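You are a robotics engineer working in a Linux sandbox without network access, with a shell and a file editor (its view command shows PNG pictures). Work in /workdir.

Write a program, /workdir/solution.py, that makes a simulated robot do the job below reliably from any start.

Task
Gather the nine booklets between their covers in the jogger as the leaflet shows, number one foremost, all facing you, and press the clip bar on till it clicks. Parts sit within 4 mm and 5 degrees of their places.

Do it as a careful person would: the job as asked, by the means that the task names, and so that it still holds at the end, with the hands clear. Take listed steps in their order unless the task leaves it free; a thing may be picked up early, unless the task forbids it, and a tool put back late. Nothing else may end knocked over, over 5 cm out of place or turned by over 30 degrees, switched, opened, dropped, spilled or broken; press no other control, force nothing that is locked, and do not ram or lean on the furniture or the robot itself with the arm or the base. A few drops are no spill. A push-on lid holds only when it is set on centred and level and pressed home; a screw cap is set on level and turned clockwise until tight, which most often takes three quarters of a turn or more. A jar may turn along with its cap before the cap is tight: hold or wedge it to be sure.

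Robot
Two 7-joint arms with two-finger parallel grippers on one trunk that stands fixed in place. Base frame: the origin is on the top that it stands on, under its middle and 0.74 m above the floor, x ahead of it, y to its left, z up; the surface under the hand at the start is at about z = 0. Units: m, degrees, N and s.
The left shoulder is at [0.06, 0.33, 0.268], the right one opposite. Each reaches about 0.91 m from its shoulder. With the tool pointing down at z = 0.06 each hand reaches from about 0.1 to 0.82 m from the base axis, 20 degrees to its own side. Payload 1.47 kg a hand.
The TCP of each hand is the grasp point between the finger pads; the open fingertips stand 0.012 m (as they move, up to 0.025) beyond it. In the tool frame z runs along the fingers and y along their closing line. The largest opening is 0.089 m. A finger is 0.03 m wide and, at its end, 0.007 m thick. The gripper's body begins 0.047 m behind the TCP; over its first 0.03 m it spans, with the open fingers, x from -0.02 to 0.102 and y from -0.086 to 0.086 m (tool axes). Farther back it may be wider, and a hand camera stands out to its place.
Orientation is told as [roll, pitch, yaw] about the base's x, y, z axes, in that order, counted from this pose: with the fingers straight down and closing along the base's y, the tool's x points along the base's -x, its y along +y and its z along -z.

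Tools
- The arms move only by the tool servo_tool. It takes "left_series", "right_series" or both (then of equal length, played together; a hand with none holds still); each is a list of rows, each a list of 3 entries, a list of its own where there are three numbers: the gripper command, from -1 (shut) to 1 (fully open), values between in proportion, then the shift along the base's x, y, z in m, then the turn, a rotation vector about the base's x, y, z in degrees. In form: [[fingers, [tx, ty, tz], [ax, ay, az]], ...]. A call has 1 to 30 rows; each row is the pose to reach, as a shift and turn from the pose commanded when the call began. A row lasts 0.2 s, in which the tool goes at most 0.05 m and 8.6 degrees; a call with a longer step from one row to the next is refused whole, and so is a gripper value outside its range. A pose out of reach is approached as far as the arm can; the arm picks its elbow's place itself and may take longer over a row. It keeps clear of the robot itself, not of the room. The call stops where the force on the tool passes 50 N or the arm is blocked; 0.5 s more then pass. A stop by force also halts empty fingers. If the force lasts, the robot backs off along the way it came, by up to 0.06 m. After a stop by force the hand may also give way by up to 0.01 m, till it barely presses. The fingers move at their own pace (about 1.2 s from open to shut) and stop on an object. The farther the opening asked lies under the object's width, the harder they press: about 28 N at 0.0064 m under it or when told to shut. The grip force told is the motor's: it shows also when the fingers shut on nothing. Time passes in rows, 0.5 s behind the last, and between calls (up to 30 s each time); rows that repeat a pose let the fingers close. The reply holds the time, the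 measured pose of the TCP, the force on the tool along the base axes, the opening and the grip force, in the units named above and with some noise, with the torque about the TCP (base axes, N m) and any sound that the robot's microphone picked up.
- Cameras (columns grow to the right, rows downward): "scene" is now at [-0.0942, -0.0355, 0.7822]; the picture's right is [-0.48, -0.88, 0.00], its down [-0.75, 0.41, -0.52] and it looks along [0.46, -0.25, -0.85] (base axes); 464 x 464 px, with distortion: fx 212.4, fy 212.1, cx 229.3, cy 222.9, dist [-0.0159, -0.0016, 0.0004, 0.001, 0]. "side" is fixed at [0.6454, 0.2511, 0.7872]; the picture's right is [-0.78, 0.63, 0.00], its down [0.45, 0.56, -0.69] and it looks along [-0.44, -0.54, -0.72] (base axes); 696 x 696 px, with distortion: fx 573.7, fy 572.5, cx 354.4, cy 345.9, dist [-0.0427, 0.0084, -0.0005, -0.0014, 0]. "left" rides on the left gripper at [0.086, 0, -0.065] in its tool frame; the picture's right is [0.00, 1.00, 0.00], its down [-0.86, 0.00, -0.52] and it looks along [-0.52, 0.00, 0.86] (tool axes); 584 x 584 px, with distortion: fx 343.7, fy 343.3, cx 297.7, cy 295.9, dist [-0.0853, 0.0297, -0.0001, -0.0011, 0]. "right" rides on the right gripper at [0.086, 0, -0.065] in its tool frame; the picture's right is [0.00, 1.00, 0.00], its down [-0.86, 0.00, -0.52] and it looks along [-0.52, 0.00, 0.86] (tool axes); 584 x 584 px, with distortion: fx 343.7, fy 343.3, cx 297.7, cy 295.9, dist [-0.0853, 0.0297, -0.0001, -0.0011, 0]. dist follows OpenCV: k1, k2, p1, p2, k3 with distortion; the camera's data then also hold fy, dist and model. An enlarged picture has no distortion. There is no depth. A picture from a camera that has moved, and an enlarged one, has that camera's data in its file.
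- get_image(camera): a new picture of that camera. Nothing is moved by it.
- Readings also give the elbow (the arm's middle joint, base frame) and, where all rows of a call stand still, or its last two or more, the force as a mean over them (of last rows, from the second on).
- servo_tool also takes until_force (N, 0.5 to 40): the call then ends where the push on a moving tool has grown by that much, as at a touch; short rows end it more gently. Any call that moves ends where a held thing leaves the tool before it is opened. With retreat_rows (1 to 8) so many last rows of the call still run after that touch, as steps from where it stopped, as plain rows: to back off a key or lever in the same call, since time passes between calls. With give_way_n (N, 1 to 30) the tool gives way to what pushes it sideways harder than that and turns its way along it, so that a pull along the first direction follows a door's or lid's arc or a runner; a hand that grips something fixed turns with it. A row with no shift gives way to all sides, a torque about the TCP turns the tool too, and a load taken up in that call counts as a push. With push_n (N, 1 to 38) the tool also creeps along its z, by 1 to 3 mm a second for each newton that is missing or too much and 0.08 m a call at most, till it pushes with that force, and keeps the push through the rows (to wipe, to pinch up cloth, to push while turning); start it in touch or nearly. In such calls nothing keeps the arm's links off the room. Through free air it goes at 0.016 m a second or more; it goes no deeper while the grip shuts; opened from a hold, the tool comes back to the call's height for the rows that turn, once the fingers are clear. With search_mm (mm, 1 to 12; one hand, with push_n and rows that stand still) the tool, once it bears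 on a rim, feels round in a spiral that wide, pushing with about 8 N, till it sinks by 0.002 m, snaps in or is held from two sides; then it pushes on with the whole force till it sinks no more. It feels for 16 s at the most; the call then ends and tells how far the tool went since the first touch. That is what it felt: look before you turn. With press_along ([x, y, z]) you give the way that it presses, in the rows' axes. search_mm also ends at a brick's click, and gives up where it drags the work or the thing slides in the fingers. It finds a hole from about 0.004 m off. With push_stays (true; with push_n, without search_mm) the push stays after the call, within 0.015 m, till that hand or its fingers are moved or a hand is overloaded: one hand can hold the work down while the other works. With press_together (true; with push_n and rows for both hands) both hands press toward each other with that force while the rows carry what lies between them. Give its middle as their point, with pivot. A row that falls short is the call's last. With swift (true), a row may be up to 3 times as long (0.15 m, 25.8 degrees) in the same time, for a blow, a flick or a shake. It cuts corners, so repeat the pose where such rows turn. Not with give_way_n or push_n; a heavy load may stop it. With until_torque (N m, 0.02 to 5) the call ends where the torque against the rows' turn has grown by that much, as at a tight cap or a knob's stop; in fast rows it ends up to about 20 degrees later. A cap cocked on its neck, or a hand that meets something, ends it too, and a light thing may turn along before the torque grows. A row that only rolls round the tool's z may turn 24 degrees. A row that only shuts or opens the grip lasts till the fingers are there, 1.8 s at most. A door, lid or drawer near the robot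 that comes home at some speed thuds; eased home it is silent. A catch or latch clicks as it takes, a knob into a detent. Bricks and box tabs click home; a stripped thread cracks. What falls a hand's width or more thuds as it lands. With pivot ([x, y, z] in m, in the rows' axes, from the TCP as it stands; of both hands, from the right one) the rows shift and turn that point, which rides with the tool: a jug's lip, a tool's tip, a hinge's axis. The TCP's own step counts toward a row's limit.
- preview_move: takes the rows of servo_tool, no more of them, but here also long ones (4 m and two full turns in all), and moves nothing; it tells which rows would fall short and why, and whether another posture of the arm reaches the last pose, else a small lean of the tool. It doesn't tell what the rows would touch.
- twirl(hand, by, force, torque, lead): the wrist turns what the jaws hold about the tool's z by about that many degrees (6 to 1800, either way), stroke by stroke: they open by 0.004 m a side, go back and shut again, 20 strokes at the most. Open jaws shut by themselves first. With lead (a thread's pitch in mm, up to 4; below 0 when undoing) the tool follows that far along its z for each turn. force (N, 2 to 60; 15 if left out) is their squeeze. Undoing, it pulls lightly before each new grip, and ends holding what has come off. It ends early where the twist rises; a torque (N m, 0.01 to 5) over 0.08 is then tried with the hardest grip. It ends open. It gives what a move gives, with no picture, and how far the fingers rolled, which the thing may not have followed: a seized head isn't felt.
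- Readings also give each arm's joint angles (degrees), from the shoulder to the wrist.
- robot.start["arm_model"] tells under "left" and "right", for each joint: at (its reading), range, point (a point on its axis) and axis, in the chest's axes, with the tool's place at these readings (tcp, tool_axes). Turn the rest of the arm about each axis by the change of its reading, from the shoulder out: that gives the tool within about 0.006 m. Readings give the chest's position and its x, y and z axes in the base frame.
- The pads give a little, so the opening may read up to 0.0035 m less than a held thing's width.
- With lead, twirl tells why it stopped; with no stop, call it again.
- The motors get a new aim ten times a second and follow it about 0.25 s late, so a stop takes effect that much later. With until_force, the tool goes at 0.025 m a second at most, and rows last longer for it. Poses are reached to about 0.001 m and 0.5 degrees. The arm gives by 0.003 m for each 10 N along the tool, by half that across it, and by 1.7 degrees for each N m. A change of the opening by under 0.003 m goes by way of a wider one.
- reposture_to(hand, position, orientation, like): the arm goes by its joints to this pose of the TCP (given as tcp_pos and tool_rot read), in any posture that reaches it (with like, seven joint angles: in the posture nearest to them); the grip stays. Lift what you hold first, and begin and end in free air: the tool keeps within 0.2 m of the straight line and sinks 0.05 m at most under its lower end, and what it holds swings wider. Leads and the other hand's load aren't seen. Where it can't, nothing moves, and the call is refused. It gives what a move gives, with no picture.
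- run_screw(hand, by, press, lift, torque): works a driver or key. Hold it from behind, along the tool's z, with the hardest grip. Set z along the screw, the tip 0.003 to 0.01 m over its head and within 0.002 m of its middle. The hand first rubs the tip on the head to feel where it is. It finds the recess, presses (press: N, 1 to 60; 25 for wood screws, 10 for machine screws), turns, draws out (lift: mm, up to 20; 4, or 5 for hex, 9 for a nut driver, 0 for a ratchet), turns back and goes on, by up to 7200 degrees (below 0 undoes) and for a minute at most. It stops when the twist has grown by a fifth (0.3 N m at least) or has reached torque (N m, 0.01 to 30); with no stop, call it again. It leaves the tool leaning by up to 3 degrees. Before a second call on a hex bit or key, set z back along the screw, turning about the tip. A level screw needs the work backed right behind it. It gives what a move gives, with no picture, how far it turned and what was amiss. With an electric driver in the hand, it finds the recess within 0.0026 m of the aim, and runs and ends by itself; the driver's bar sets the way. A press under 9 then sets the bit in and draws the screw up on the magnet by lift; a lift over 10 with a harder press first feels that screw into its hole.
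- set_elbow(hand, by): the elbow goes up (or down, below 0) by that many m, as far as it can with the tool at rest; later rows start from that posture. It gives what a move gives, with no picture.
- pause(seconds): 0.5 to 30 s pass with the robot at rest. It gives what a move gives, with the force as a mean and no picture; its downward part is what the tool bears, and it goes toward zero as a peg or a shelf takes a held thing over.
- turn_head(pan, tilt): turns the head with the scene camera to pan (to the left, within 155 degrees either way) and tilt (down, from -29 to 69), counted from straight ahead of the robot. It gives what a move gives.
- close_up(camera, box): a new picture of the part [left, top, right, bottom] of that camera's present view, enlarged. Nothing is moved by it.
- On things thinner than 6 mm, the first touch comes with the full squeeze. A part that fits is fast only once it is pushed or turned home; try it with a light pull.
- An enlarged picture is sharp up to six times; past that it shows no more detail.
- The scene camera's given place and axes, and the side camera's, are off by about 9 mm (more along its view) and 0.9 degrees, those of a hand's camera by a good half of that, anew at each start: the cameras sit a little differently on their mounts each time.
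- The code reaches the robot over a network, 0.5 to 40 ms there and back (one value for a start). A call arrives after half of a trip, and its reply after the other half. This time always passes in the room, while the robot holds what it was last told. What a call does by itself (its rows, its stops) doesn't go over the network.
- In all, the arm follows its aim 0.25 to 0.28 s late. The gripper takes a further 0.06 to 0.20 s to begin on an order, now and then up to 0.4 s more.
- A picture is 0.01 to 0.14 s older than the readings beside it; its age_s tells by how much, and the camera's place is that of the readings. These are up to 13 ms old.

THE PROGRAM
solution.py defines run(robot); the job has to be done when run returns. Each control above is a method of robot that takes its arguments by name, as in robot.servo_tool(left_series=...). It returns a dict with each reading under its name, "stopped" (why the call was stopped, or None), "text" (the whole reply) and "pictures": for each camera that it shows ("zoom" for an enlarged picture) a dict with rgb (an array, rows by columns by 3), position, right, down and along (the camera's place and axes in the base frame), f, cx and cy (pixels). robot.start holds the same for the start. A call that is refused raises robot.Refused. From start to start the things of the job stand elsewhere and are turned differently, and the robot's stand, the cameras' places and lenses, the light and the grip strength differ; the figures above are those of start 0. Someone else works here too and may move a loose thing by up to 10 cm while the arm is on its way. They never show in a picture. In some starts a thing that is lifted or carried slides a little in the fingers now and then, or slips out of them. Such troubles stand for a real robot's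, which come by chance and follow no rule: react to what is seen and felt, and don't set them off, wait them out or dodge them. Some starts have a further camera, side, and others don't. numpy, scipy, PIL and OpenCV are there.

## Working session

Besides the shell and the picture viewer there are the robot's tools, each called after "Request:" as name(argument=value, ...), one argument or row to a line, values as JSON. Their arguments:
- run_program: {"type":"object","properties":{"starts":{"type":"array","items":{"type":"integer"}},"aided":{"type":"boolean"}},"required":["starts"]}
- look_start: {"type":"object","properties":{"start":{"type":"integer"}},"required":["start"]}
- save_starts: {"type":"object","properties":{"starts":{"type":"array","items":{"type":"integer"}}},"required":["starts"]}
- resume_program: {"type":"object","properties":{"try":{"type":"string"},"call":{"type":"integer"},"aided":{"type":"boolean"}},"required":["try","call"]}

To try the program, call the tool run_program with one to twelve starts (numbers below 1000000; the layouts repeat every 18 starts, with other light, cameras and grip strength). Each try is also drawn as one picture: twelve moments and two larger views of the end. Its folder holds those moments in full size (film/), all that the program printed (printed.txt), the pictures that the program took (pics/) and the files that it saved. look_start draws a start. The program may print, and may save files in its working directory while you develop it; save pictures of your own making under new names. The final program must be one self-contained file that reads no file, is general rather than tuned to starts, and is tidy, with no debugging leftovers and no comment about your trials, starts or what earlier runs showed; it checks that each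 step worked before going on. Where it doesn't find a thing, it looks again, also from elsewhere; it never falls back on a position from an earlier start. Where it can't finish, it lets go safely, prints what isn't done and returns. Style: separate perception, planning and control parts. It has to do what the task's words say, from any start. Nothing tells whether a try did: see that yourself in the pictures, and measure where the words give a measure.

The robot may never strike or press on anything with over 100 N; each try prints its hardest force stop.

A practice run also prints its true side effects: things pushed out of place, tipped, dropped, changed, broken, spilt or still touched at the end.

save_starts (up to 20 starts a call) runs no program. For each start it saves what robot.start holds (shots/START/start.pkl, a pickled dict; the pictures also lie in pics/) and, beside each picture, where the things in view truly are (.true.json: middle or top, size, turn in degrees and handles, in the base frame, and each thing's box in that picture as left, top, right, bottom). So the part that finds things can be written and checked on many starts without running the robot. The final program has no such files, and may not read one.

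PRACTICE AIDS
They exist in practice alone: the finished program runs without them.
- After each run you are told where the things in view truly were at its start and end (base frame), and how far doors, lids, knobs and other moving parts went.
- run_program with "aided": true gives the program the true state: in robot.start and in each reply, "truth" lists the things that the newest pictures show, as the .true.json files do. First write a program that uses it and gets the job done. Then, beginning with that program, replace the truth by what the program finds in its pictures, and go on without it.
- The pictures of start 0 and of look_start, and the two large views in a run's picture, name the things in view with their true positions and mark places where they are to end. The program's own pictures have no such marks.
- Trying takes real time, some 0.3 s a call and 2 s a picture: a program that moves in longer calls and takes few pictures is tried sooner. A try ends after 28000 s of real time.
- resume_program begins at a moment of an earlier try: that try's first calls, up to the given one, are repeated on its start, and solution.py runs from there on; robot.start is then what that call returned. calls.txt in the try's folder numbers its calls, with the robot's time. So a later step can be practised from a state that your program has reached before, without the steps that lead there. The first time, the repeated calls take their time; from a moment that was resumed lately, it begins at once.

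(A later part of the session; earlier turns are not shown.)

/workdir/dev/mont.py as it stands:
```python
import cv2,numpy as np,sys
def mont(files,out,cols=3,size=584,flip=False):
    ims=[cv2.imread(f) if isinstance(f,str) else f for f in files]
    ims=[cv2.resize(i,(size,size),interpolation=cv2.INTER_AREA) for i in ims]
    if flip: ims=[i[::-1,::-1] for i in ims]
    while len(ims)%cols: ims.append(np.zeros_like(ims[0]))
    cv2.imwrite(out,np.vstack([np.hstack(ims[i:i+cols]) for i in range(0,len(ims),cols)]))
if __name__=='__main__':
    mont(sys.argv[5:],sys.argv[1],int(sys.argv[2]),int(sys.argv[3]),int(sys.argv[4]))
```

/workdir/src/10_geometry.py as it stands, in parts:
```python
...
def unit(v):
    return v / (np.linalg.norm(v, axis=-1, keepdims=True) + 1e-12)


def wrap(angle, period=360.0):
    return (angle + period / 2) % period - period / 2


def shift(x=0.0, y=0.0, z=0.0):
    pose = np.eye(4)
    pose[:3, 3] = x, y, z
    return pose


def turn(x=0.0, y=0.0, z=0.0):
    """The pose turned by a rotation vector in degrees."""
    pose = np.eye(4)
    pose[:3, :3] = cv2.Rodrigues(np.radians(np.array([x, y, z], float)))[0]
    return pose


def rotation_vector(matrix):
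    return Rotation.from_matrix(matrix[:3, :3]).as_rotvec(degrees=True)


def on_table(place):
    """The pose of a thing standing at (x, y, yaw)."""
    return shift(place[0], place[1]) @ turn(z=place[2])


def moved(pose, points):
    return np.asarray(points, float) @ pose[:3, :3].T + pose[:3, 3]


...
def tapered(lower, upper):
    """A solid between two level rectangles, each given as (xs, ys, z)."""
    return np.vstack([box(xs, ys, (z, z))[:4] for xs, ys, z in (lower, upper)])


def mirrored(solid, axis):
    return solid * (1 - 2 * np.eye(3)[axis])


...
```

```bash
cd /workdir; cat > src/00_head.py <<'E'
"""Gather nine booklets between their covers in a paper jogger and press the clip bar on.

The hand cameras find the things by fitting their known shapes to the edges in the pictures.
Each sheet is drawn from its stand by the top edge, stood against the pack and let lean back.
"""

import itertools
from dataclasses import dataclass

import cv2
import numpy as np
from scipy.optimize import linear_sum_assignment
from scipy.spatial.transform import Rotation


class Trouble(Exception):
    """A step did not work out."""


E
cat > src/20_shapes.py <<'E'
# --------------------------------------------------------------------------------------
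# The things' shapes, in their own axes: x to the right as seen from the front, y back, z up
# --------------------------------------------------------------------------------------

SHEET_WIDTH, SHEET_HEIGHT = 0.148, 0.21
BOOKLET_THICKNESS, COVER_THICKNESS = 0.0024, 0.002
SLOT_PITCH, STAND_HEIGHT = 0.036, 0.048
BAR_HEIGHT, BAR_WIDTH, BAR_WALL = 0.022, 0.0285, 0.002

# The jogger's tray: its origin lies where the shelf meets the leaning back plate.
TRAY = shift(0, -0.0085, 0.022) @ turn(x=-20)

TOOL_DOWN = np.diag([-1.0, 1.0, -1.0, 1.0])
CAMERA_ON_TOOL = np.array([[0, -0.856, -0.517, 0.086], [1, 0, 0, 0], [0, -0.517, 0.856, -0.065], [0, 0, 0, 1]])
MOUNT_SPREAD = np.array([0.004, 0.004, 0.006, 0.5, 0.5, 0.5])
FULL_OPENING = 0.089


def jogger_shape():
    depth = (-0.0505, 0.005)
    sides = [box((0.0755, 0.0815), depth, (0, 0.056)),
             tapered(((0.0755, 0.0815), depth, 0.056), ((0.081, 0.0815), depth, 0.075))]
    tray = [box((-0.0755, 0.0755), (0, 0.0048), (0, 0.15)), box((-0.0815, 0.0815), depth, (-0.0052, 0))]
    tray += sides + [mirrored(side, 0) for side in sides]
    strut = tapered(((0.0573, 0.0631), (-0.0085, 0.0716), 0.012), ((0.0573, 0.0631), (0.0361, 0.0371), 0.1335))
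    return np.array([box((-0.1, 0.1), (-0.0807, 0.0807), (0, 0.012)), *moved(TRAY, tray), strut, mirrored(strut, 0)])


def bar_shape():
    length, width = (-0.076, 0.076), (-BAR_WIDTH / 2, BAR_WIDTH / 2)
    return np.array([box(length, width, (0.007, BAR_HEIGHT)),
                     tapered(((-0.0755, 0.0755), (-0.0178, 0.0178), 0), ((-0.0755, 0.0755), width, 0.007)),
                     tapered(((-0.0797, 0.0797), (-0.0127, 0.0127), 0), (length, (-0.0127, 0.0127), 0.007))])


def sheet_shape(thickness):
    return box((-SHEET_WIDTH / 2, SHEET_WIDTH / 2), (-thickness / 2, thickness / 2), (0, SHEET_HEIGHT))


def stand_shape(slots):
    half = slots * SLOT_PITCH / 2 + 0.002
    return box((-0.083, 0.083), (-half, half), (0, STAND_HEIGHT))


def slot_pose(slots, slot):
    """Where a sheet rests in a stand."""
    return shift(0, SLOT_PITCH * (slot - (slots - 1) / 2) - 0.0016, 0.008) @ turn(x=-5.2)


def finger_shape(opening):
    """Generous hulls of the two fingers with their links, in the tool's axes."""
    inner = opening / 2
    tip = 0.027 - 0.013 * (opening / FULL_OPENING) ** 2
    pad = tapered(((-0.018, 0.018), (inner - 0.002, inner + 0.022), tip - 0.06),
                  ((-0.017, 0.017), (inner - 0.002, inner + 0.009), tip))
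    links = box((-0.022, 0.022), (inner, inner + 0.045), (-0.075, tip - 0.045))
    return np.array([pad, links, mirrored(pad, 1), mirrored(links, 1)])


JOGGER, BAR = jogger_shape(), bar_shape()


E
cat > src/50_kin.py <<'E'
# --------------------------------------------------------------------------------------
# Planning: arm postures, grips and viewpoints
# --------------------------------------------------------------------------------------

class Kinematics:
    """One arm's chain of joints."""

    def __init__(self, model, chest):
        self.zero = np.array(model["at"], float)
        self.limits = np.array(model["range"], float)
        self.points = moved(chest, model["point"])
        self.axes = unit(np.array(model["axis"], float) @ chest[:3, :3].T)
        self.tool = chest @ shift(*model["tcp"]) @ turn(*rotation_vector(np.array(model["tool_axes"]).T))
        self.shoulder = self.points[0]

    def chain(self, joints):
        """The tool's pose, and a point on each joint's axis with that axis."""
        pose, points, axes = np.eye(4), [], []
        for point, axis, angle in zip(self.points, self.axes, joints - self.zero):
            points.append(moved(pose, point))
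            axes.append(pose[:3, :3] @ axis)
            step = turn(*axis * angle)
            step[:3, 3] = point - step[:3, :3] @ point
            pose = pose @ step
        return pose @ self.tool, np.array(points), np.array(axes)

    def solve(self, pose):
        """The elbow-up posture with an untwisted upper arm for a pose, or None out of reach."""
        out = pose[:3, 3] - 0.25 * pose[:3, 2] - self.shoulder
        heading = np.degrees(np.arctan2(out[1], out[0])) * np.sign(self.axes[0, 2])
        joints = np.array([heading, 0.0, 0.0, 95.0, 0.0, 85.0, 0.0])
        tool, _, axes = self.chain(joints)
        joints[6] = rotation_vector(pose[:3, :3] @ tool[:3, :3].T) @ axes[6]
        free = [0, 1, 3, 4, 5, 6]
        for _ in range(25):
            tool, points, axes = self.chain(joints)
            error = np.r_[pose[:3, 3] - tool[:3, 3], 0.3 * np.radians(rotation_vector(pose[:3, :3] @ tool[:3, :3].T))]
            if np.linalg.norm(error) < 5e-4:
                joints[6] = wrap(joints[6])
                return joints if self.slack(joints) > 0 else None
            slopes = np.c_[np.cross(axes, tool[:3, 3] - points), 0.3 * axes][free]
            step = np.degrees(np.linalg.solve(slopes @ slopes.T + 1e-4 * np.eye(6), slopes @ error))
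            joints[free] += step * min(1.0, 25 / np.abs(step).max())
        return None

    def slack(self, joints):
        """Degrees left to the nearest joint limit."""
        return np.minimum(joints - self.limits[:, 0], self.limits[:, 1] - joints).min()


E
cat > src/60_arm.py <<'E'
# --------------------------------------------------------------------------------------
# Control: one arm
# --------------------------------------------------------------------------------------

class Arm:
    """Moves one hand and keeps its latest readings."""

    def __init__(self, robot, side):
        self.robot, self.side = robot, side
        chest = shift(*robot.start["chest position"])
        chest[:3, :3] = np.array(robot.start["chest axes"]).T
        self.kinematics = Kinematics(robot.start["arm_model"][side], chest)
        self.mount = np.zeros(6)
        self._read(robot.start)
        self.opening = 0.0 if self.squeeze > 5 else min(self.width, FULL_OPENING)

    def _read(self, reply):
        self.pose = shift(*reply[self.side + "_tcp_pos"])
        rotation = Rotation.from_euler("xyz", reply[self.side + "_tool_rot"], degrees=True)
        self.pose[:3, :3] = rotation.as_matrix() @ TOOL_DOWN[:3, :3]
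        self.joints = np.array(reply[self.side + "_joint angles"], float)
        self.force = np.array(reply[self.side + "_force"], float)
        self.width = reply[self.side + "_width"]
        self.squeeze = reply[self.side + "_finger_force"]
        return reply

    def _servo(self, poses, **options):
        fingers = float(np.clip(2 * self.opening / FULL_OPENING - 1, -1, 1))
        rows = [[fingers, (pose[:3, 3] - self.pose[:3, 3]).tolist(),
                 rotation_vector(pose[:3, :3] @ self.pose[:3, :3].T).tolist()] for pose in poses]
        return self._read(self.robot.servo_tool(**{self.side + "_series": rows}, **options))

    def move(self, *goals, step=0.035, **options):
        """Go through the goals in straight lines."""
        poses = [self.pose]
        for goal in goals:
            poses += between(poses[-1], goal, step)
        poses = poses[1:] + [goals[-1]] * 2
        for first in range(0, len(poses), 30):
            reply = self._servo(poses[first:first + 30], **options)
            if reply["stopped"]:
                break
        return reply

    def travel(self, goal):
        joints = self.kinematics.solve(goal)
        angles = Rotation.from_matrix(goal[:3, :3] @ TOOL_DOWN[:3, :3]).as_euler("xyz", degrees=True)
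        return self._read(self.robot.reposture_to(hand=self.side, position=goal[:3, 3].tolist(),
                                                  orientation=angles.tolist(), like=joints.tolist()))

    def set_fingers(self, opening):
        self.opening = opening
        return self._servo([self.pose] * 3)


def between(start, goal, step):
    """Evenly spaced poses from just after the start up to the goal."""
    way, angle = goal[:3, 3] - start[:3, 3], rotation_vector(goal[:3, :3] @ start[:3, :3].T)
    count = max(1, int(np.ceil(max(np.linalg.norm(way) / step, np.linalg.norm(angle) / 7.0))))
    poses = []
    for part in np.arange(1, count + 1) / count:
        pose = turn(*angle * part) @ start
        pose[:3, 3] = start[:3, 3] + way * part
        poses.append(pose)
    return poses


E
cat > dev/trace.py <<'E'


class _Trace:
    def __init__(s, robot):
        s._r = robot; s.start = robot.start; s.Refused = robot.Refused; s.n = 0; s.f = open('trace.txt', 'w')
    def __getattr__(s, name):
        fn = getattr(s._r, name)
        def call(**kw):
            s.n += 1
            h = kw.get('hand') or ('left' if 'left_series' in kw else 'right' if 'right_series' in kw else None)
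            opt = {k: (np.round(v, 3).tolist() if isinstance(v, list) else v) for k, v in kw.items() if not k.endswith('series') and k not in ('hand', 'position', 'orientation', 'like')}
            try: o = fn(**kw)
            except s.Refused as e:
                print(s.n, name, h, 'REFUSED', e, {k: np.round(v, 3).tolist() for k, v in kw.items() if k in ('position', 'orientation', 'like')}, file=s.f, flush=True); raise
            note = [l for l in o['text'].split('\n') if not l.startswith(('left_', 'right_', 'chest', 'clock', 'head', 'taken')) and 'joints allow' not in l and 'of its own' not in l]
            if 'clock' in o and h:
                print(s.n, name[:5], h[0], o['clock'], opt or '', *[str(o[h + '_' + k]).replace(' ', '') for k in ('tcp_pos', 'tool_rot', 'force', 'torque', 'width', 'finger_force')], str([round(a) for a in o[h + '_joint angles']]).replace(' ', ''), 'STOP:%s' % o['stopped'] if o['stopped'] else '', note or '', file=s.f, flush=True)
            else: print(s.n, name, opt, note or '', file=s.f, flush=True)
            return o
        return call


_run = run
def run(robot):
    import builtins
    t = _Trace(robot)
    def pr(*a, **k):
        builtins.print(*a, **k)
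        if 'file' not in k: builtins.print('#', *a, file=t.f, flush=True)
    globals()['print'] = pr
    np.set_printoptions(precision=4, suppress=True, linewidth=200)
    _run(t)
E
cat > dev/aided1.py <<'E'
def run(robot):
    T={t['name'].split()[0]:t for t in robot.start['truth']}
    A={s:Arm(robot,s) for s in('left','right')}
    pl=lambda t:on_table([*t['centre'][:2],t['yaw']])
    tray=on_table([.3498,-.0974,-68.77])@TRAY
    park={'left':shift(.38,.36,.47)@TOOL_DOWN,'right':shift(.33,-.48,.47)@turn(z=90)@TOOL_DOWN}
    park['left']=shift(.38,.36,.47)@turn(z=90)@TOOL_DOWN
    for s,a in A.items():
        a.move(shift(z=.47-a.pose[2,3])@a.pose);a.travel(park[s]);a.set_fingers(.018)
    depth=0
    for n in 'back cells tissues computing statistics rainfall chemistry banking biology plants front'.split():
        print('==',n)
        t=T[n];th=COVER_THICKNESS if n in('back','front') else BOOKLET_THICKNESS
        a=A['left' if t['centre'][1]>-.1 else 'right']
        S=shift(z=.1125)@pl(t)@turn(x=-5.2)@shift(z=-.105)
        put=lambda y,z:tray@shift(0,-depth-th/2+y,z)@turn(x=5.5)
        def sc(G):
            q=[a.kinematics.solve(P@G) for P in (S,put(0,0))]
            return -1 if any(x is None for x in q) else min(175-abs(x[6]) for x in q)
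        G=max([shift(z=.21)@turn(z=f)@TOOL_DOWN for f in (90,-90,0,180)][2:],key=sc)
        a.travel(S@shift(z=.24)@G)
        a.move(S@shift(z=.06)@G)
        if n in('back','cells'): robot.get_image(camera=a.side)
        a.move(S@G,step=.02);a.set_fingers(0)
        a.move(S@shift(z=.24)@G)
        a.travel(put(-.02,.24)@G)
        a.move(put(-.015,.09)@G)
        if n in('back','cells','plants'):
            robot.get_image(camera=a.side);robot.close_up(camera=a.side,box=[240,70,356,186]);robot.get_image(camera='side')
        a.move(put(-.008,.012)@G,put(.001,.005)@G,step=.015)
        a.move(put(.001,-.003)@G,step=.001,until_force=2.5)
        a.set_fingers(.007)
        if n in('cells','plants'): robot.get_image(camera=a.side);robot.get_image(camera='side');robot.get_image(camera='scene')
        a.move(a.pose@shift(z=-.03),step=.005)
        a.opening=.018
        a.move(put(-.02,.24)@G)
        if n in('cells','front'): robot.get_image(camera=a.side)
        a.travel(park[a.side])
    a=A['left'];B=on_table([.177,-.0275,-98])
    G=max([shift(z=.033)@turn(z=f)@TOOL_DOWN for f in (0,180)],key=lambda G:-abs(a.kinematics.solve(B@G)[6]))
    a.travel(shift(z=.3)@B@G);a.opening=.055;a.move(shift(z=.1)@B@G);robot.get_image(camera=a.side)
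    a.move(B@G);a.set_fingers(0);a.move(shift(z=.28)@B@G);robot.get_image(camera=a.side)
    on=lambda z:tray@shift(0,-depth/2,.21+BAR_WALL-BAR_HEIGHT+z)@G
    a.travel(on(.08));a.move(on(.026));robot.get_image(camera=a.side);robot.get_image(camera='side')
    for F in (4,10,20):
        o=a.move(on(-.008),step=.0015,until_force=F)
        print(F,(np.linalg.inv(on(0))@a.pose)[:3,3])
        if 'click' in o['text']:break
    a.set_fingers(.055);a.move(on(.15));robot.get_image(camera=a.side)
    a.travel(park['left'])
E
cat src/*.py dev/aided1.py dev/trace.py > solution.py
```

```text
(no output)
```

Request:
run_program(
  starts=[8],
  aided=true,
)

```text
start 8: the program crashed; ended at 51 s after 29 calls; force stops 0; side effects: notes cells is still touched; picture: runs/005_start8/film.png
truly, at the start (base frame, m): paper jogger middle [0.35, -0.097, 0.082], turned -69.0 degrees; back cover middle [0.42, -0.372, 0.113], turned -112.0 degrees; cells booklet middle [0.374, 0.171, 0.113], turned -116.0 degrees; tissues booklet middle [0.386, -0.358, 0.113], turned -112.0 degrees; computing booklet middle [0.438, 0.139, 0.113], turned -116.0 degrees; statistics booklet middle [0.32, -0.331, 0.113], turned -112.0 degrees; rainfall booklet middle [0.487, -0.399, 0.113], turned -112.0 degrees; chemistry booklet middle [0.31, 0.203, 0.113], turned -116.0 degrees; banking booklet middle [0.453, -0.385, 0.113], turned -112.0 degrees; biology booklet middle [0.406, 0.155, 0.113], turned -116.0 degrees; plants booklet middle [0.353, -0.344, 0.113], turned -112.0 degrees; front cover middle [0.342, 0.187, 0.113], turned -116.0 degrees; clip bar middle [0.177, -0.028, 0.011], turned -98.0 degrees; long slotted stand middle [0.396, -0.362, 0.024], turned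 -112.0 degrees; short slotted stand middle [0.367, 0.175, 0.024], turned -116.0 degrees; leaflet middle [0.654, -0.173, 0.133], turned -89.0 degrees
truly, at the end (base frame, m): paper jogger middle [0.35, -0.097, 0.082], turned -69.0 degrees; back cover middle [0.374, -0.087, 0.121], turned -69.0 degrees; cells booklet middle [0.393, 0.16, 0.351], turned -116.0 degrees; tissues booklet middle [0.387, -0.358, 0.113], turned -112.0 degrees; computing booklet middle [0.439, 0.139, 0.113], turned -116.0 degrees; statistics booklet middle [0.32, -0.331, 0.113], turned -112.0 degrees; rainfall booklet middle [0.487, -0.399, 0.113], turned -112.0 degrees; chemistry booklet middle [0.31, 0.203, 0.113], turned -116.0 degrees; banking booklet middle [0.453, -0.385, 0.113], turned -112.0 degrees; biology booklet middle [0.406, 0.155, 0.113], turned -116.0 degrees; plants booklet middle [0.353, -0.345, 0.113], turned -112.0 degrees; front cover middle [0.342, 0.187, 0.113], turned -116.0 degrees; clip bar middle [0.177, -0.028, 0.011], turned -98.0 degrees; short slotted stand middle [0.367, 0.175, 0.024], turned -116.0 degrees
== back
== cells
Traceback (most recent call last):
  File "solution.py", line 502, in run
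    _run(t)
    ~~~~^^^
  File "solution.py", line 446, in run
    a.travel(put(-.02,.24)@G)
    ~~~~~~~~^^^^^^^^^^^^^^^^^
  File "solution.py", line 402, in travel
    orientation=angles.tolist(), like=joints.tolist()))
                                      ^^^^^^^^^^^^^
AttributeError: 'NoneType' object has no attribute 'tolist'
```

```bash
cd /workdir; cat runs/005_start8/trace.txt; python3 dev/mont.py v/a.png 3 584 0 $(ls runs/005_start8/pics/*.png | tail -n +5)
```

```text
1 servo l 1.6  [0.318,0.0419,0.4698] [0.0,0.0,0.0] [0.2,0.8,0.4] [0.03,0.05,0.03] 0.0887 0.1 [34,-12,12,89,2,103,-134]  
2 repos l 3.8  [0.3804,0.3589,0.47] [-0.2,-0.1,89.9] [-0.1,-0.1,0.1] [0.01,-0.06,-0.01] 0.0887 0.0 [-6,-23,0,99,0,104,-95]  
3 servo l 6.7  [0.3799,0.3602,0.47] [-0.2,-0.1,89.9] [-0.2,-0.4,0.3] [0.02,0.0,-0.01] 0.0179 0.1 [-6,-24,0,99,0,104,-96]  
4 servo r 8.7  [0.4576,-0.4615,0.4692] [0.0,0.0,0.1] [-0.2,0.1,-0.8] [-0.01,0.0,0.01] 0.0888 0.1 [-67,-7,43,82,5,103,157]  
5 repos r 11.2  [0.33,-0.4801,0.4699] [-0.1,-0.1,90.0] [0.0,0.3,-0.3] [0.01,-0.03,0.02] 0.0888 0.0 [-29,-26,0,101,0,105,61]  
6 servo r 13.3  [0.3299,-0.4798,0.4699] [-0.1,0.0,90.0] [-0.3,0.0,-0.4] [-0.01,0.01,0.01] 0.0185 0.0 [-29,-26,0,101,0,105,61]  
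# == back
7 repos r 16.8  [0.4493,-0.3839,0.4567] [-5.2,0.0,-111.8] [0.3,1.0,0.8] [-0.01,-0.02,0.01] 0.0185 0.0 [-5,-7,-3,85,1,106,-76]  
8 servo r 18.9  [0.4326,-0.377,0.2751] [-5.2,0.0,-112.0] [-0.1,0.1,0.6] [0.02,-0.03,0.01] 0.0185 0.1 [-7,-16,0,124,1,76,-76]  
9 get_image {'camera': 'right'} 
10 servo r 20.4  [0.4296,-0.3757,0.2178] [-5.2,0.0,-112.0] [0.1,0.4,0.9] [0.0,0.0,0.02] 0.0185 0.0 [-7,-14,-1,132,1,67,-76]  
11 servo r 22.1  [0.4295,-0.3757,0.2178] [-5.3,0.0,-112.0] [0.4,0.2,0.4] [0.03,0.06,-0.03] 0.002 24.4 [-7,-14,-1,132,1,67,-76]  
12 servo r 24.5  [0.4488,-0.3833,0.4568] [-5.2,0.0,-112.0] [0.0,1.0,-0.4] [0.01,0.0,0.01] 0.002 24.1 [-7,-7,-2,85,1,107,-76]  
13 repos r 26.1  [0.4492,-0.0576,0.4576] [-14.5,-0.1,-68.5] [0.5,-0.3,-1.7] [0.01,0.01,0.0] 0.002 23.7 [32,27,2,39,2,128,-76]  
14 servo r 28.0  [0.4053,-0.0776,0.3161] [-14.5,0.1,-69.1] [0.1,-0.4,-1.2] [0.01,-0.03,-0.01] 0.002 24.8 [31,2,3,98,3,94,-77]  
15 get_image {'camera': 'right'} 
16 close_up {'camera': 'right', 'box': [240, 70, 356, 186]} 
17 get_image {'camera': 'side'} 
18 servo r 30.4  [0.3927,-0.08,0.2302] [-14.7,0.0,-68.6] [-0.9,-0.6,-0.5] [-0.02,0.12,-0.04] 0.002 23.8 [31,1,4,113,4,80,-77]  
19 servo r 32.5 {'until_force': 2.5} [0.3907,-0.0814,0.2258] [-14.3,0.0,-68.8] [-1.0,-0.5,0.9] [-0.08,0.12,-0.05] 0.002 24.6 [31,1,4,115,3,78,-77] STOP:stopped in row 8 (right hand): the force on the tool changed by as much as was asked; the commanded pose now lies on the row's line, as far along as the tool got ["stopped in row 8 (right hand): the force on the tool changed by as much as was asked; the commanded pose now lies on the row's line, as far along as the tool got"]
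20 servo r 34.2  [0.3908,-0.0814,0.2256] [-14.4,0.0,-68.8] [0.4,0.5,0.0] [-0.01,-0.01,0.01] 0.0076 0.1 [31,1,4,114,3,79,-77]  
21 servo r 36.3  [0.3983,-0.0787,0.2541] [-14.4,0.0,-68.8] [0.2,0.5,1.0] [0.04,0.0,0.0] 0.0076 0.2 [31,1,4,109,3,83,-77]  
22 servo r 38.6  [0.4487,-0.0585,0.4591] [-14.4,0.0,-68.8] [-0.9,-0.4,0.7] [0.04,0.01,0.03] 0.0177 0.1 [31,27,5,39,2,128,-75]  
23 repos r 42.0  [0.3297,-0.4802,0.4699] [0.0,0.2,90.0] [0.5,-0.1,-0.1] [-0.03,0.01,0.03] 0.0177 0.1 [-28,-26,-1,101,0,105,61]  
# == cells
24 repos l 43.3  [0.4018,0.1557,0.4563] [5.3,-0.3,64.1] [0.5,0.4,0.1] [0.02,0.02,-0.01] 0.0179 0.0 [25,-8,2,87,0,107,-89]  
25 servo l 45.5  [0.3874,0.1656,0.2758] [5.3,0.1,64.1] [0.4,0.5,0.1] [-0.01,0.02,0.03] 0.0179 0.0 [25,-17,2,126,1,77,-90]  
26 get_image {'camera': 'left'} 
27 servo l 47.0  [0.3833,0.1676,0.2179] [5.0,0.1,63.6] [0.9,-0.6,-0.2] [0.02,0.03,0.0] 0.0179 0.0 [25,-16,2,134,1,67,-90]  
28 servo l 48.7  [0.3832,0.1676,0.2179] [5.1,0.1,63.6] [-0.3,-0.5,0.0] [0.01,0.02,0.01] 0.0019 24.7 [25,-16,2,134,1,67,-90]  
29 servo l 51.0  [0.4015,0.1568,0.4558] [4.9,0.1,64.1] [-0.8,-0.3,-0.1] [-0.02,0.01,-0.02] 0.0019 24.5 [25,-9,2,88,0,106,-89]  
```

View /workdir/v/a.png

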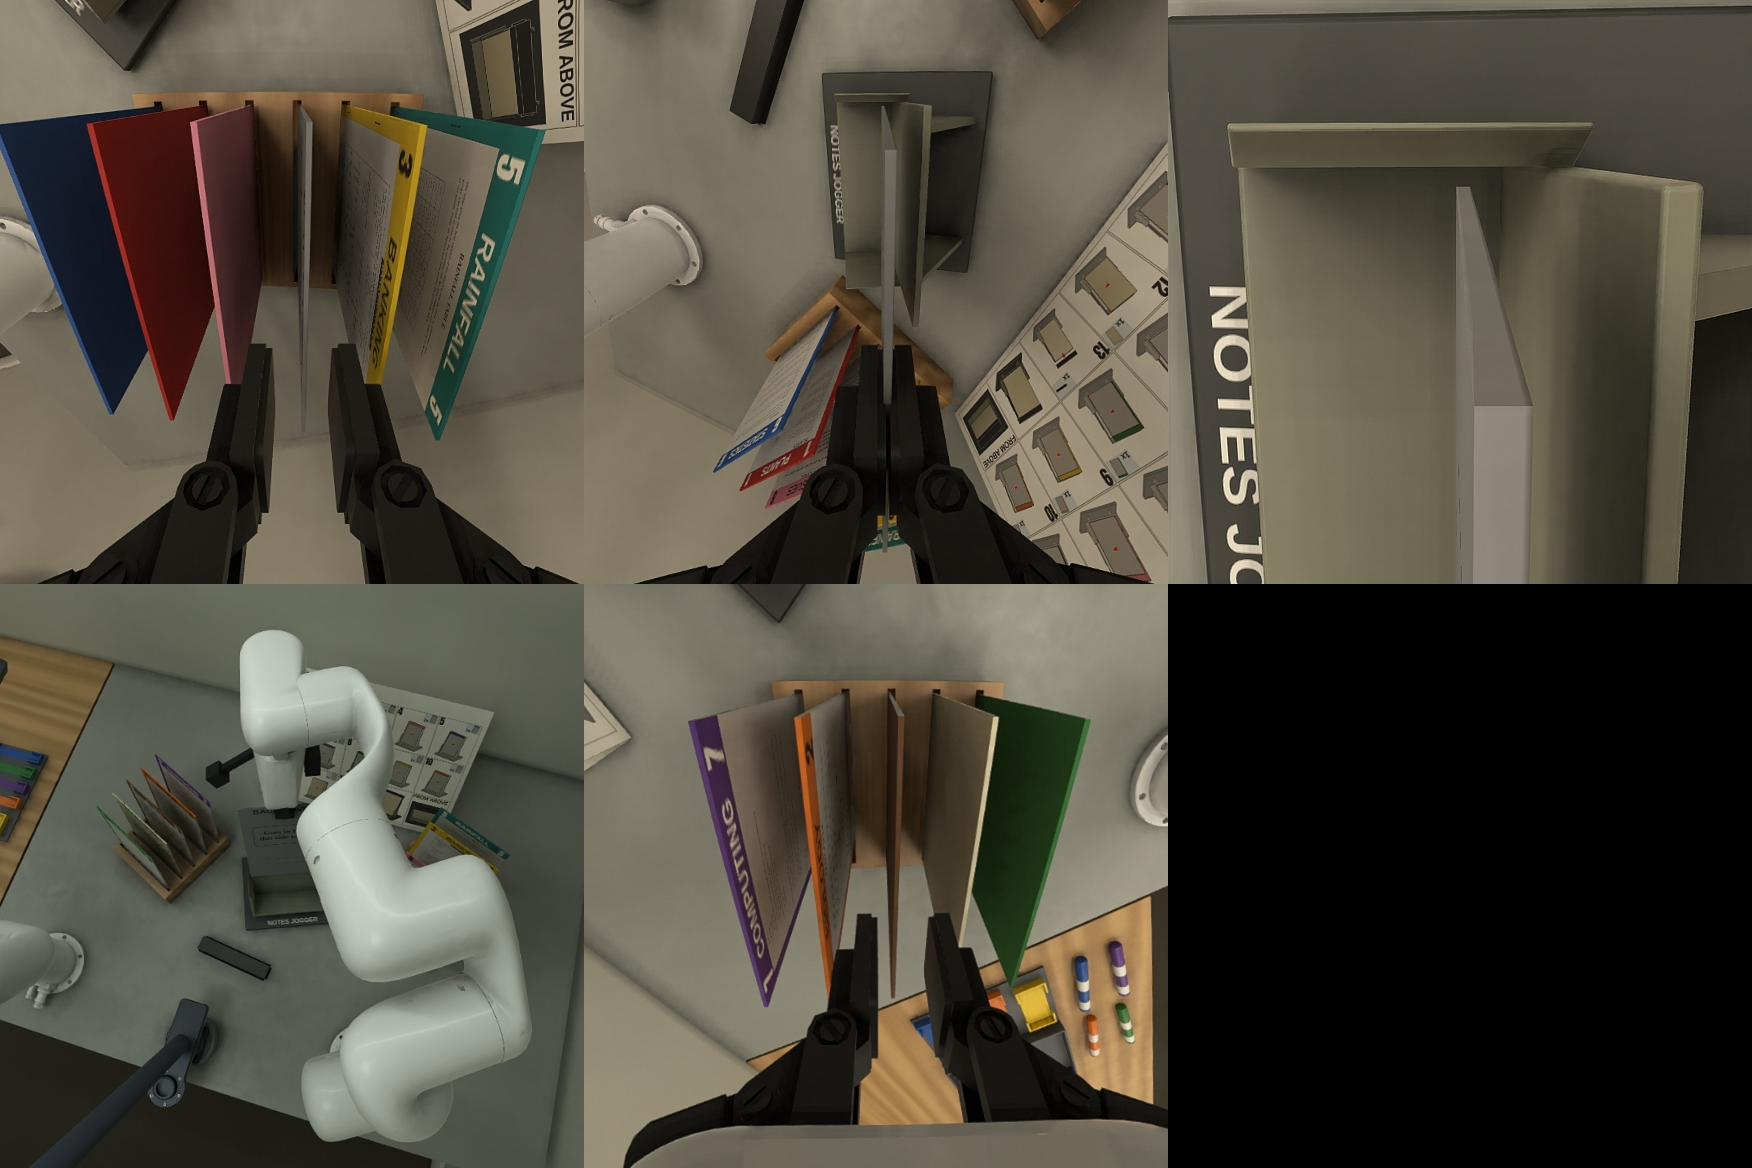

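```bash
cd /workdir; cat > dev/aided1.py <<'E'
def run(robot):
    T={t['name'].split()[0]:t for t in robot.start['truth']}
    A={s:Arm(robot,s) for s in('left','right')}
    pl=lambda t:on_table([*t['centre'][:2],t['yaw']])
    tray=on_table([.3498,-.0974,-68.77])@TRAY
    park={'left':shift(.33,.52,.47)@turn(z=90)@TOOL_DOWN,'right':shift(.36,-.40,.47)@turn(z=-90)@TOOL_DOWN}
    for s,a in A.items():
        a.move(shift(z=.47-a.pose[2,3])@a.pose)
        for i in range(4): print(robot.pause(seconds=.5)[s+'_tcp_pos'])
        a.travel(park[s])
        for i in range(4): o=robot.pause(seconds=.5);print(o[s+'_tcp_pos'],o[s+'_tool_rot'],o[s+'_force'])
        a.set_fingers(.018)
    depth=0
    for n in 'back cells tissues computing statistics rainfall chemistry banking biology plants front'.split():
        print('==',n)
        t=T[n];th=COVER_THICKNESS if n in('back','front') else BOOKLET_THICKNESS
        a=A['right']
        S=shift(z=.1125)@pl(t)@turn(x=-5.2)@shift(z=-.105)
        put=lambda y,z:tray@shift(0,-depth-th/2+y,z)@turn(x=5.5)
        G=shift(z=.21)@TOOL_DOWN
        up=next(P for P in [S@shift(z=.235)@G@turn(y=k) for k in (0,10,-10,20,-20,30,-30)] if (q:=a.kinematics.solve(P)) is not None and q[3]>35)
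        a.travel(S@shift(z=.10)@G)
        a.move(S@shift(z=.04)@G)
        a.move(S@G,step=.02);a.set_fingers(0)
        a.move(S@shift(z=.06)@G,up)
        a.travel(put(-.04,.23)@turn(x=14.5)@G)
        a.move(put(-.015,.09)@G)
        if n in('cells','plants'):
            print(robot.pause(seconds=2)['right_force'])
            robot.get_image(camera=a.side);robot.close_up(camera=a.side,box=[240,70,356,186])
        a.move(put(-.008,.012)@G,put(.001,.005)@G,step=.015)
        a.move(put(.001,-.003)@G,step=.001,until_force=2.5)
        print('touch',(np.linalg.inv(tray)@a.pose@np.linalg.inv(G))[:3,3],depth)
        a.set_fingers(.007)
        if n in('cells','plants'): robot.get_image(camera=a.side);robot.get_image(camera='scene')
        a.move(a.pose@shift(z=-.03),step=.005)
        a.opening=.018
        a.move(put(-.0,.10)@G)
        if n in('front',): robot.get_image(camera=a.side);robot.close_up(camera=a.side,box=[240,50,356,166]);print(robot.pause(seconds=2)['right_force'])
    B=on_table([.177,-.0275,-98])
    G=max([shift(z=.028)@turn(z=f)@TOOL_DOWN for f in (0,180)],key=lambda G:-abs(a.kinematics.solve(B@G)[6]))
    a.travel(shift(z=.3)@B@G);a.opening=.055;a.move(shift(z=.1)@B@G);robot.get_image(camera=a.side)
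    a.move(B@G,step=.015);a.set_fingers(0);a.move(shift(z=.28)@B@G);robot.get_image(camera=a.side)
    on=lambda z:tray@shift(0,-depth/2,.21+BAR_WALL-BAR_HEIGHT+z)@G
    a.travel(on(.08));a.move(on(.026),step=.015);robot.get_image(camera=a.side);robot.get_image(camera='scene')
    for F in (4,10,15):
        o=a.move(on(-.008),step=.0015,until_force=F)
        print(F,(np.linalg.inv(on(0))@a.pose)[:3,3])
        if 'click' in o['text']:break
    a.set_fingers(.055);a.move(on(.10));robot.get_image(camera=a.side)
    a.travel(park['right'])
E
sed -i "s/'STOP:%s' % o\['stopped'\] if o\['stopped'\] else '', note or ''/'STOP' if o['stopped'] else '', [n[:130].split('; the comm')[0] for n in note] or ''/" dev/trace.py
cat src/*.py dev/aided1.py dev/trace.py > solution.py
```

```text
(no output)
```

Request:
run_program(
  starts=[8],
  aided=true,
)

```text
start 8: the program ran to its end; ended at 314 s after 185 calls; force stops 0; side effects: none; picture: runs/006_start8/film.png
truly, at the start (base frame, m): paper jogger middle [0.35, -0.097, 0.082], turned -69.0 degrees; back cover middle [0.42, -0.372, 0.113], turned -112.0 degrees; cells booklet middle [0.374, 0.171, 0.113], turned -116.0 degrees; tissues booklet middle [0.386, -0.358, 0.113], turned -112.0 degrees; computing booklet middle [0.438, 0.139, 0.113], turned -116.0 degrees; statistics booklet middle [0.32, -0.331, 0.113], turned -112.0 degrees; rainfall booklet middle [0.487, -0.399, 0.113], turned -112.0 degrees; chemistry booklet middle [0.31, 0.203, 0.113], turned -116.0 degrees; banking booklet middle [0.453, -0.385, 0.113], turned -112.0 degrees; biology booklet middle [0.406, 0.155, 0.113], turned -116.0 degrees; plants booklet middle [0.353, -0.344, 0.113], turned -112.0 degrees; front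 cover middle [0.342, 0.187, 0.113], turned -116.0 degrees; clip bar middle [0.177, -0.028, 0.011], turned -98.0 degrees; long slotted stand middle [0.396, -0.362, 0.024], turned -112.0 degrees; short slotted stand middle [0.367, 0.175, 0.024], turned -116.0 degrees; leaflet middle [0.654, -0.173, 0.133], turned -89.0 degrees
truly, at the end (base frame, m): paper jogger middle [0.35, -0.097, 0.082], turned -69.0 degrees; back cover middle [0.192, -0.163, 0.007], turned -69.0 degrees; cells booklet middle [0.159, -0.177, 0.007], turned -67.0 degrees; tissues booklet middle [0.063, -0.208, 0.006], turned -69.0 degrees; computing booklet middle [0.048, -0.213, 0.008], turned -70.0 degrees; statistics booklet middle [0.047, -0.213, 0.01], turned -70.0 degrees; rainfall booklet middle [0.044, -0.215, 0.012], turned -70.0 degrees; chemistry booklet middle [-0.034, -0.258, 0.001], turned -67.0 degrees; banking booklet middle [0.043, -0.217, 0.014], turned -69.0 degrees; biology booklet middle [0.328, -0.105, 0.092], turned -69.0 degrees; plants booklet middle [0.324, -0.106, 0.092], turned -68.0 degrees; front cover middle [0.321, -0.108, 0.092], turned -68.0 degrees; clip bar middle [0.169, -0.021, 0.011], turned -111.0 degrees; long slotted stand middle [0.396, -0.362, 0.024], turned -112.0 degrees
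[0.3187, 0.0414, 0.4699]
[0.3187, 0.0414, 0.4699]
[0.3187, 0.0414, 0.4699]
[0.3187, 0.0414, 0.4699]
[0.3299, 0.5203, 0.4699] [0.2, 0.0, 90.0] [-0.3, 0.0, -0.4]
[0.3299, 0.5203, 0.4699] [0.2, 0.0, 90.0] [0.7, 0.6, 0.1]
[0.3299, 0.5203, 0.4699] [0.2, 0.0, 90.0] [0.2, -1.1, -0.4]
[0.3299, 0.5203, 0.4699] [0.2, 0.0, 90.0] [-0.5, 0.3, 0.0]
[0.4569, -0.4619, 0.47]
[0.4569, -0.4619, 0.47]
[0.4569, -0.4619, 0.47]
[0.4569, -0.4619, 0.47]
[0.3605, -0.4001, 0.4701] [0.0, 0.0, -90.1] [-0.3, -0.5, 0.1]
[0.3605, -0.4001, 0.4701] [0.0, 0.0, -90.1] [-0.6, -0.2, -0.4]
[0.3605, -0.4001, 0.4701] [0.0, 0.0, -90.1] [0.1, -0.1, 0.0]
[0.3605, -0.4001, 0.4701] [0.0, 0.0, -90.1] [0.0, -1.3, 1.0]
== back
touch [-0.0001  0.0004 -0.0003] 0
== cells
[-0.7, -1.0, -0.7]
touch [ 0.0008 -0.0016 -0.001 ] 0
== tissues
touch [ 0.     -0.0015  0.0047] 0
== computing
touch [-0.0006 -0.0035  0.0047] 0
== statistics
touch [-0.0003 -0.0069  0.0016] 0
== rainfall
touch [-0.0003 -0.0067  0.0075] 0
== chemistry
touch [-0.0016 -0.0079  0.0089] 0
== banking
touch [-0.0011 -0.0009 -0.0032] 0
== biology
touch [-0.0001 -0.001  -0.0004] 0
== plants
[0.5, 0.4, 0.1]
touch [ 0.     -0.0015  0.0047] 0
== front
touch [-0.0003 -0.0013  0.0005] 0
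[0.3, 0.3, 0.4]
4 [-0.0002  0.0005  0.0079]
10 [-0.0001 -0.001   0.0087]
15 [-0.0003  0.0008  0.0083]
```

```bash
cd /workdir; sed -n '/== cells/,/== tissues/p' runs/006_start8/trace.txt | cut -c1-230; tail -22 runs/006_start8/trace.txt | cut -c1-260; python3 dev/mont.py v/a.png 4 460 0 $(ls runs/006_start8/pics/*.png | tail -n +5)
```

```text
# == cells
35 repos r 55.4  [0.3907,0.1634,0.3169] [-5.3,-0.1,-116.1] [-0.1,-0.3,-0.4] [-0.04,0.0,0.0] 0.0177 0.0 [54,26,1,68,5,87,-10]  
36 servo r 56.8  [0.386,0.1651,0.2579] [-5.3,-0.1,-116.0] [0.2,1.0,-0.6] [0.02,0.0,0.0] 0.0177 0.0 [54,25,1,79,5,77,-10]  
37 servo r 58.3  [0.3822,0.1669,0.2161] [-4.8,0.2,-116.0] [0.3,0.1,0.2] [0.0,0.01,0.0] 0.0177 0.0 [54,25,1,86,4,70,-10]  
38 servo r 60.0  [0.3826,0.1668,0.2159] [-5.0,0.2,-116.3] [-0.2,-0.1,0.6] [0.05,0.12,-0.12] 0.0022 24.8 [54,25,2,86,5,70,-10]  
39 servo r 62.3  [0.4011,0.157,0.451] [-5.2,10.0,-116.7] [-0.1,0.4,0.3] [0.01,0.0,0.01] 0.0021 24.6 [50,26,3,47,6,98,-10]  
40 repos r 64.3  [0.3785,-0.0861,0.4619] [0.0,0.1,-68.6] [0.7,0.0,1.1] [-0.01,0.01,0.01] 0.0021 24.9 [36,-9,2,88,0,101,-74]  
41 servo r 66.2  [0.4065,-0.0751,0.3161] [-14.3,-0.1,-69.1] [-0.3,0.7,-0.7] [0.04,-0.03,0.01] 0.0021 24.1 [34,2,1,98,3,94,-77]  
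42 pause {'seconds': 2} 
# [-0.7, -1.0, -0.7]
43 get_image {'camera': 'right'} 
44 close_up {'camera': 'right', 'box': [240, 70, 356, 186]} 
45 servo r 71.1  [0.3915,-0.0813,0.2299] [-14.7,-0.2,-68.7] [-0.6,-1.1,-0.6] [-0.08,0.11,0.01] 0.0021 23.9 [34,1,1,114,3,80,-77]  
46 servo r 73.0 {'until_force': 2.5} [0.391,-0.0819,0.2244] [-15.0,-0.1,-68.8] [-0.4,-1.5,0.3] [-0.02,0.12,-0.05] 0.0021 24.9 [34,1,1,114,4,79,-77] STOP ['stopped in row 7 (right hand): the force on the tool changed by as much as 
# touch [ 0.0008 -0.0016 -0.001 ] 0
47 servo r 74.7  [0.3907,-0.082,0.2243] [-14.4,-0.1,-68.8] [-0.4,-0.9,0.4] [0.0,0.01,-0.04] 0.007 0.1 [34,1,1,115,3,78,-77]  
48 get_image {'camera': 'right'} 
49 get_image {'camera': 'scene'} 
50 servo r 77.0  [0.3974,-0.0798,0.2541] [-14.4,-0.1,-68.8] [-0.2,-0.2,0.8] [-0.01,0.0,-0.01] 0.007 0.1 [33,1,1,110,3,83,-77]  
51 servo r 78.6  [0.4214,-0.07,0.319] [-14.5,0.4,-68.8] [-0.8,-0.3,0.3] [0.01,0.0,-0.02] 0.0181 0.1 [32,6,1,94,3,95,-78]  
# == tissues
# [0.3, 0.3, 0.4]
168 repos r 283.2  [0.177,-0.0268,0.3279] [0.1,-0.1,-97.8] [0.7,0.0,-0.1] [0.0,-0.01,0.0] 0.0179 0.0 [67,-30,2,128,1,82,-14]  
169 servo r 285.3  [0.1775,-0.0282,0.1279] [0.0,0.0,-98.1] [-0.1,1.4,0.1] [-0.01,0.02,-0.01] 0.0547 0.0 [65,-20,4,155,2,45,-14]  
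170 get_image {'camera': 'right'} 
171 servo r 287.7  [0.1766,-0.0263,0.0307] [-0.2,0.2,-98.0] [-3.1,1.8,5.1] [-0.01,0.11,0.0] 0.0577 3.2 [64,-2,5,159,1,23,-14]  
172 servo r 293.6  [0.1773,-0.0267,0.0299] [0.0,0.3,-98.2] [-0.5,0.9,4.7] [0.0,0.05,-0.01] 0.0259 21.4 [64,-2,5,159,1,22,-14]  
173 servo r 296.1  [0.1765,-0.0286,0.3061] [-0.1,-0.1,-98.0] [0.1,-0.6,0.1] [0.04,0.0,-0.01] 0.0 23.1 [67,-30,2,132,1,78,-14]  
174 get_image {'camera': 'right'} 
175 repos r 298.9  [0.4369,-0.0635,0.3023] [-20.1,-0.1,-68.7] [0.0,-0.3,0.2] [0.0,0.0,0.02] 0.0 23.1 [32,14,2,85,4,100,-78]  
176 servo r 300.6  [0.419,-0.07,0.2514] [-20.1,-0.1,-68.7] [0.1,0.9,0.1] [0.0,-0.01,-0.04] 0.0 23.3 [32,10,2,98,4,91,-78]  
177 get_image {'camera': 'right'} 
178 get_image {'camera': 'scene'} 
179 servo r 306.1 {'until_force': 4} [0.4094,-0.0745,0.2192] [-19.7,0.3,-68.8] [-0.3,-0.1,-0.4] [0.01,-0.04,0.02] 0.0 22.4 [31,9,2,106,4,85,-78]  
# 4 [-0.0002  0.0005  0.0079]
180 servo r 307.3 {'until_force': 10} [0.4078,-0.075,0.219] [-20.1,-0.1,-68.7] [-0.7,0.0,0.1] [0.0,0.0,-0.02] 0.0 23.0 [32,9,2,105,4,85,-78]  
# 10 [-0.0001 -0.001   0.0087]
181 servo r 308.4 {'until_force': 15} [0.4095,-0.0745,0.2188] [-20.1,-0.1,-68.8] [0.0,0.8,0.0] [-0.03,0.03,0.0] 0.0 23.3 [32,10,2,105,4,85,-78]  
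# 15 [-0.0003  0.0008  0.0083]
182 servo r 310.3  [0.4095,-0.0745,0.2187] [-20.1,-0.1,-68.8] [-0.2,-0.3,1.2] [0.02,-0.02,-0.03] 0.0554 0.0 [32,10,2,105,4,85,-78]  
183 servo r 312.1  [0.4437,-0.0614,0.3211] [-19.9,0.0,-68.8] [0.3,-0.4,-0.6] [0.05,0.0,0.01] 0.0554 0.1 [30,16,3,80,3,104,-78]  
184 get_image {'camera': 'right'} 
185 repos r 314.4  [0.3606,-0.3995,0.4701] [0.0,0.0,-89.8] [0.3,-0.2,-0.3] [0.01,0.03,0.0] 0.0554 0.0 [-14,-26,0,101,0,105,-103]  
```

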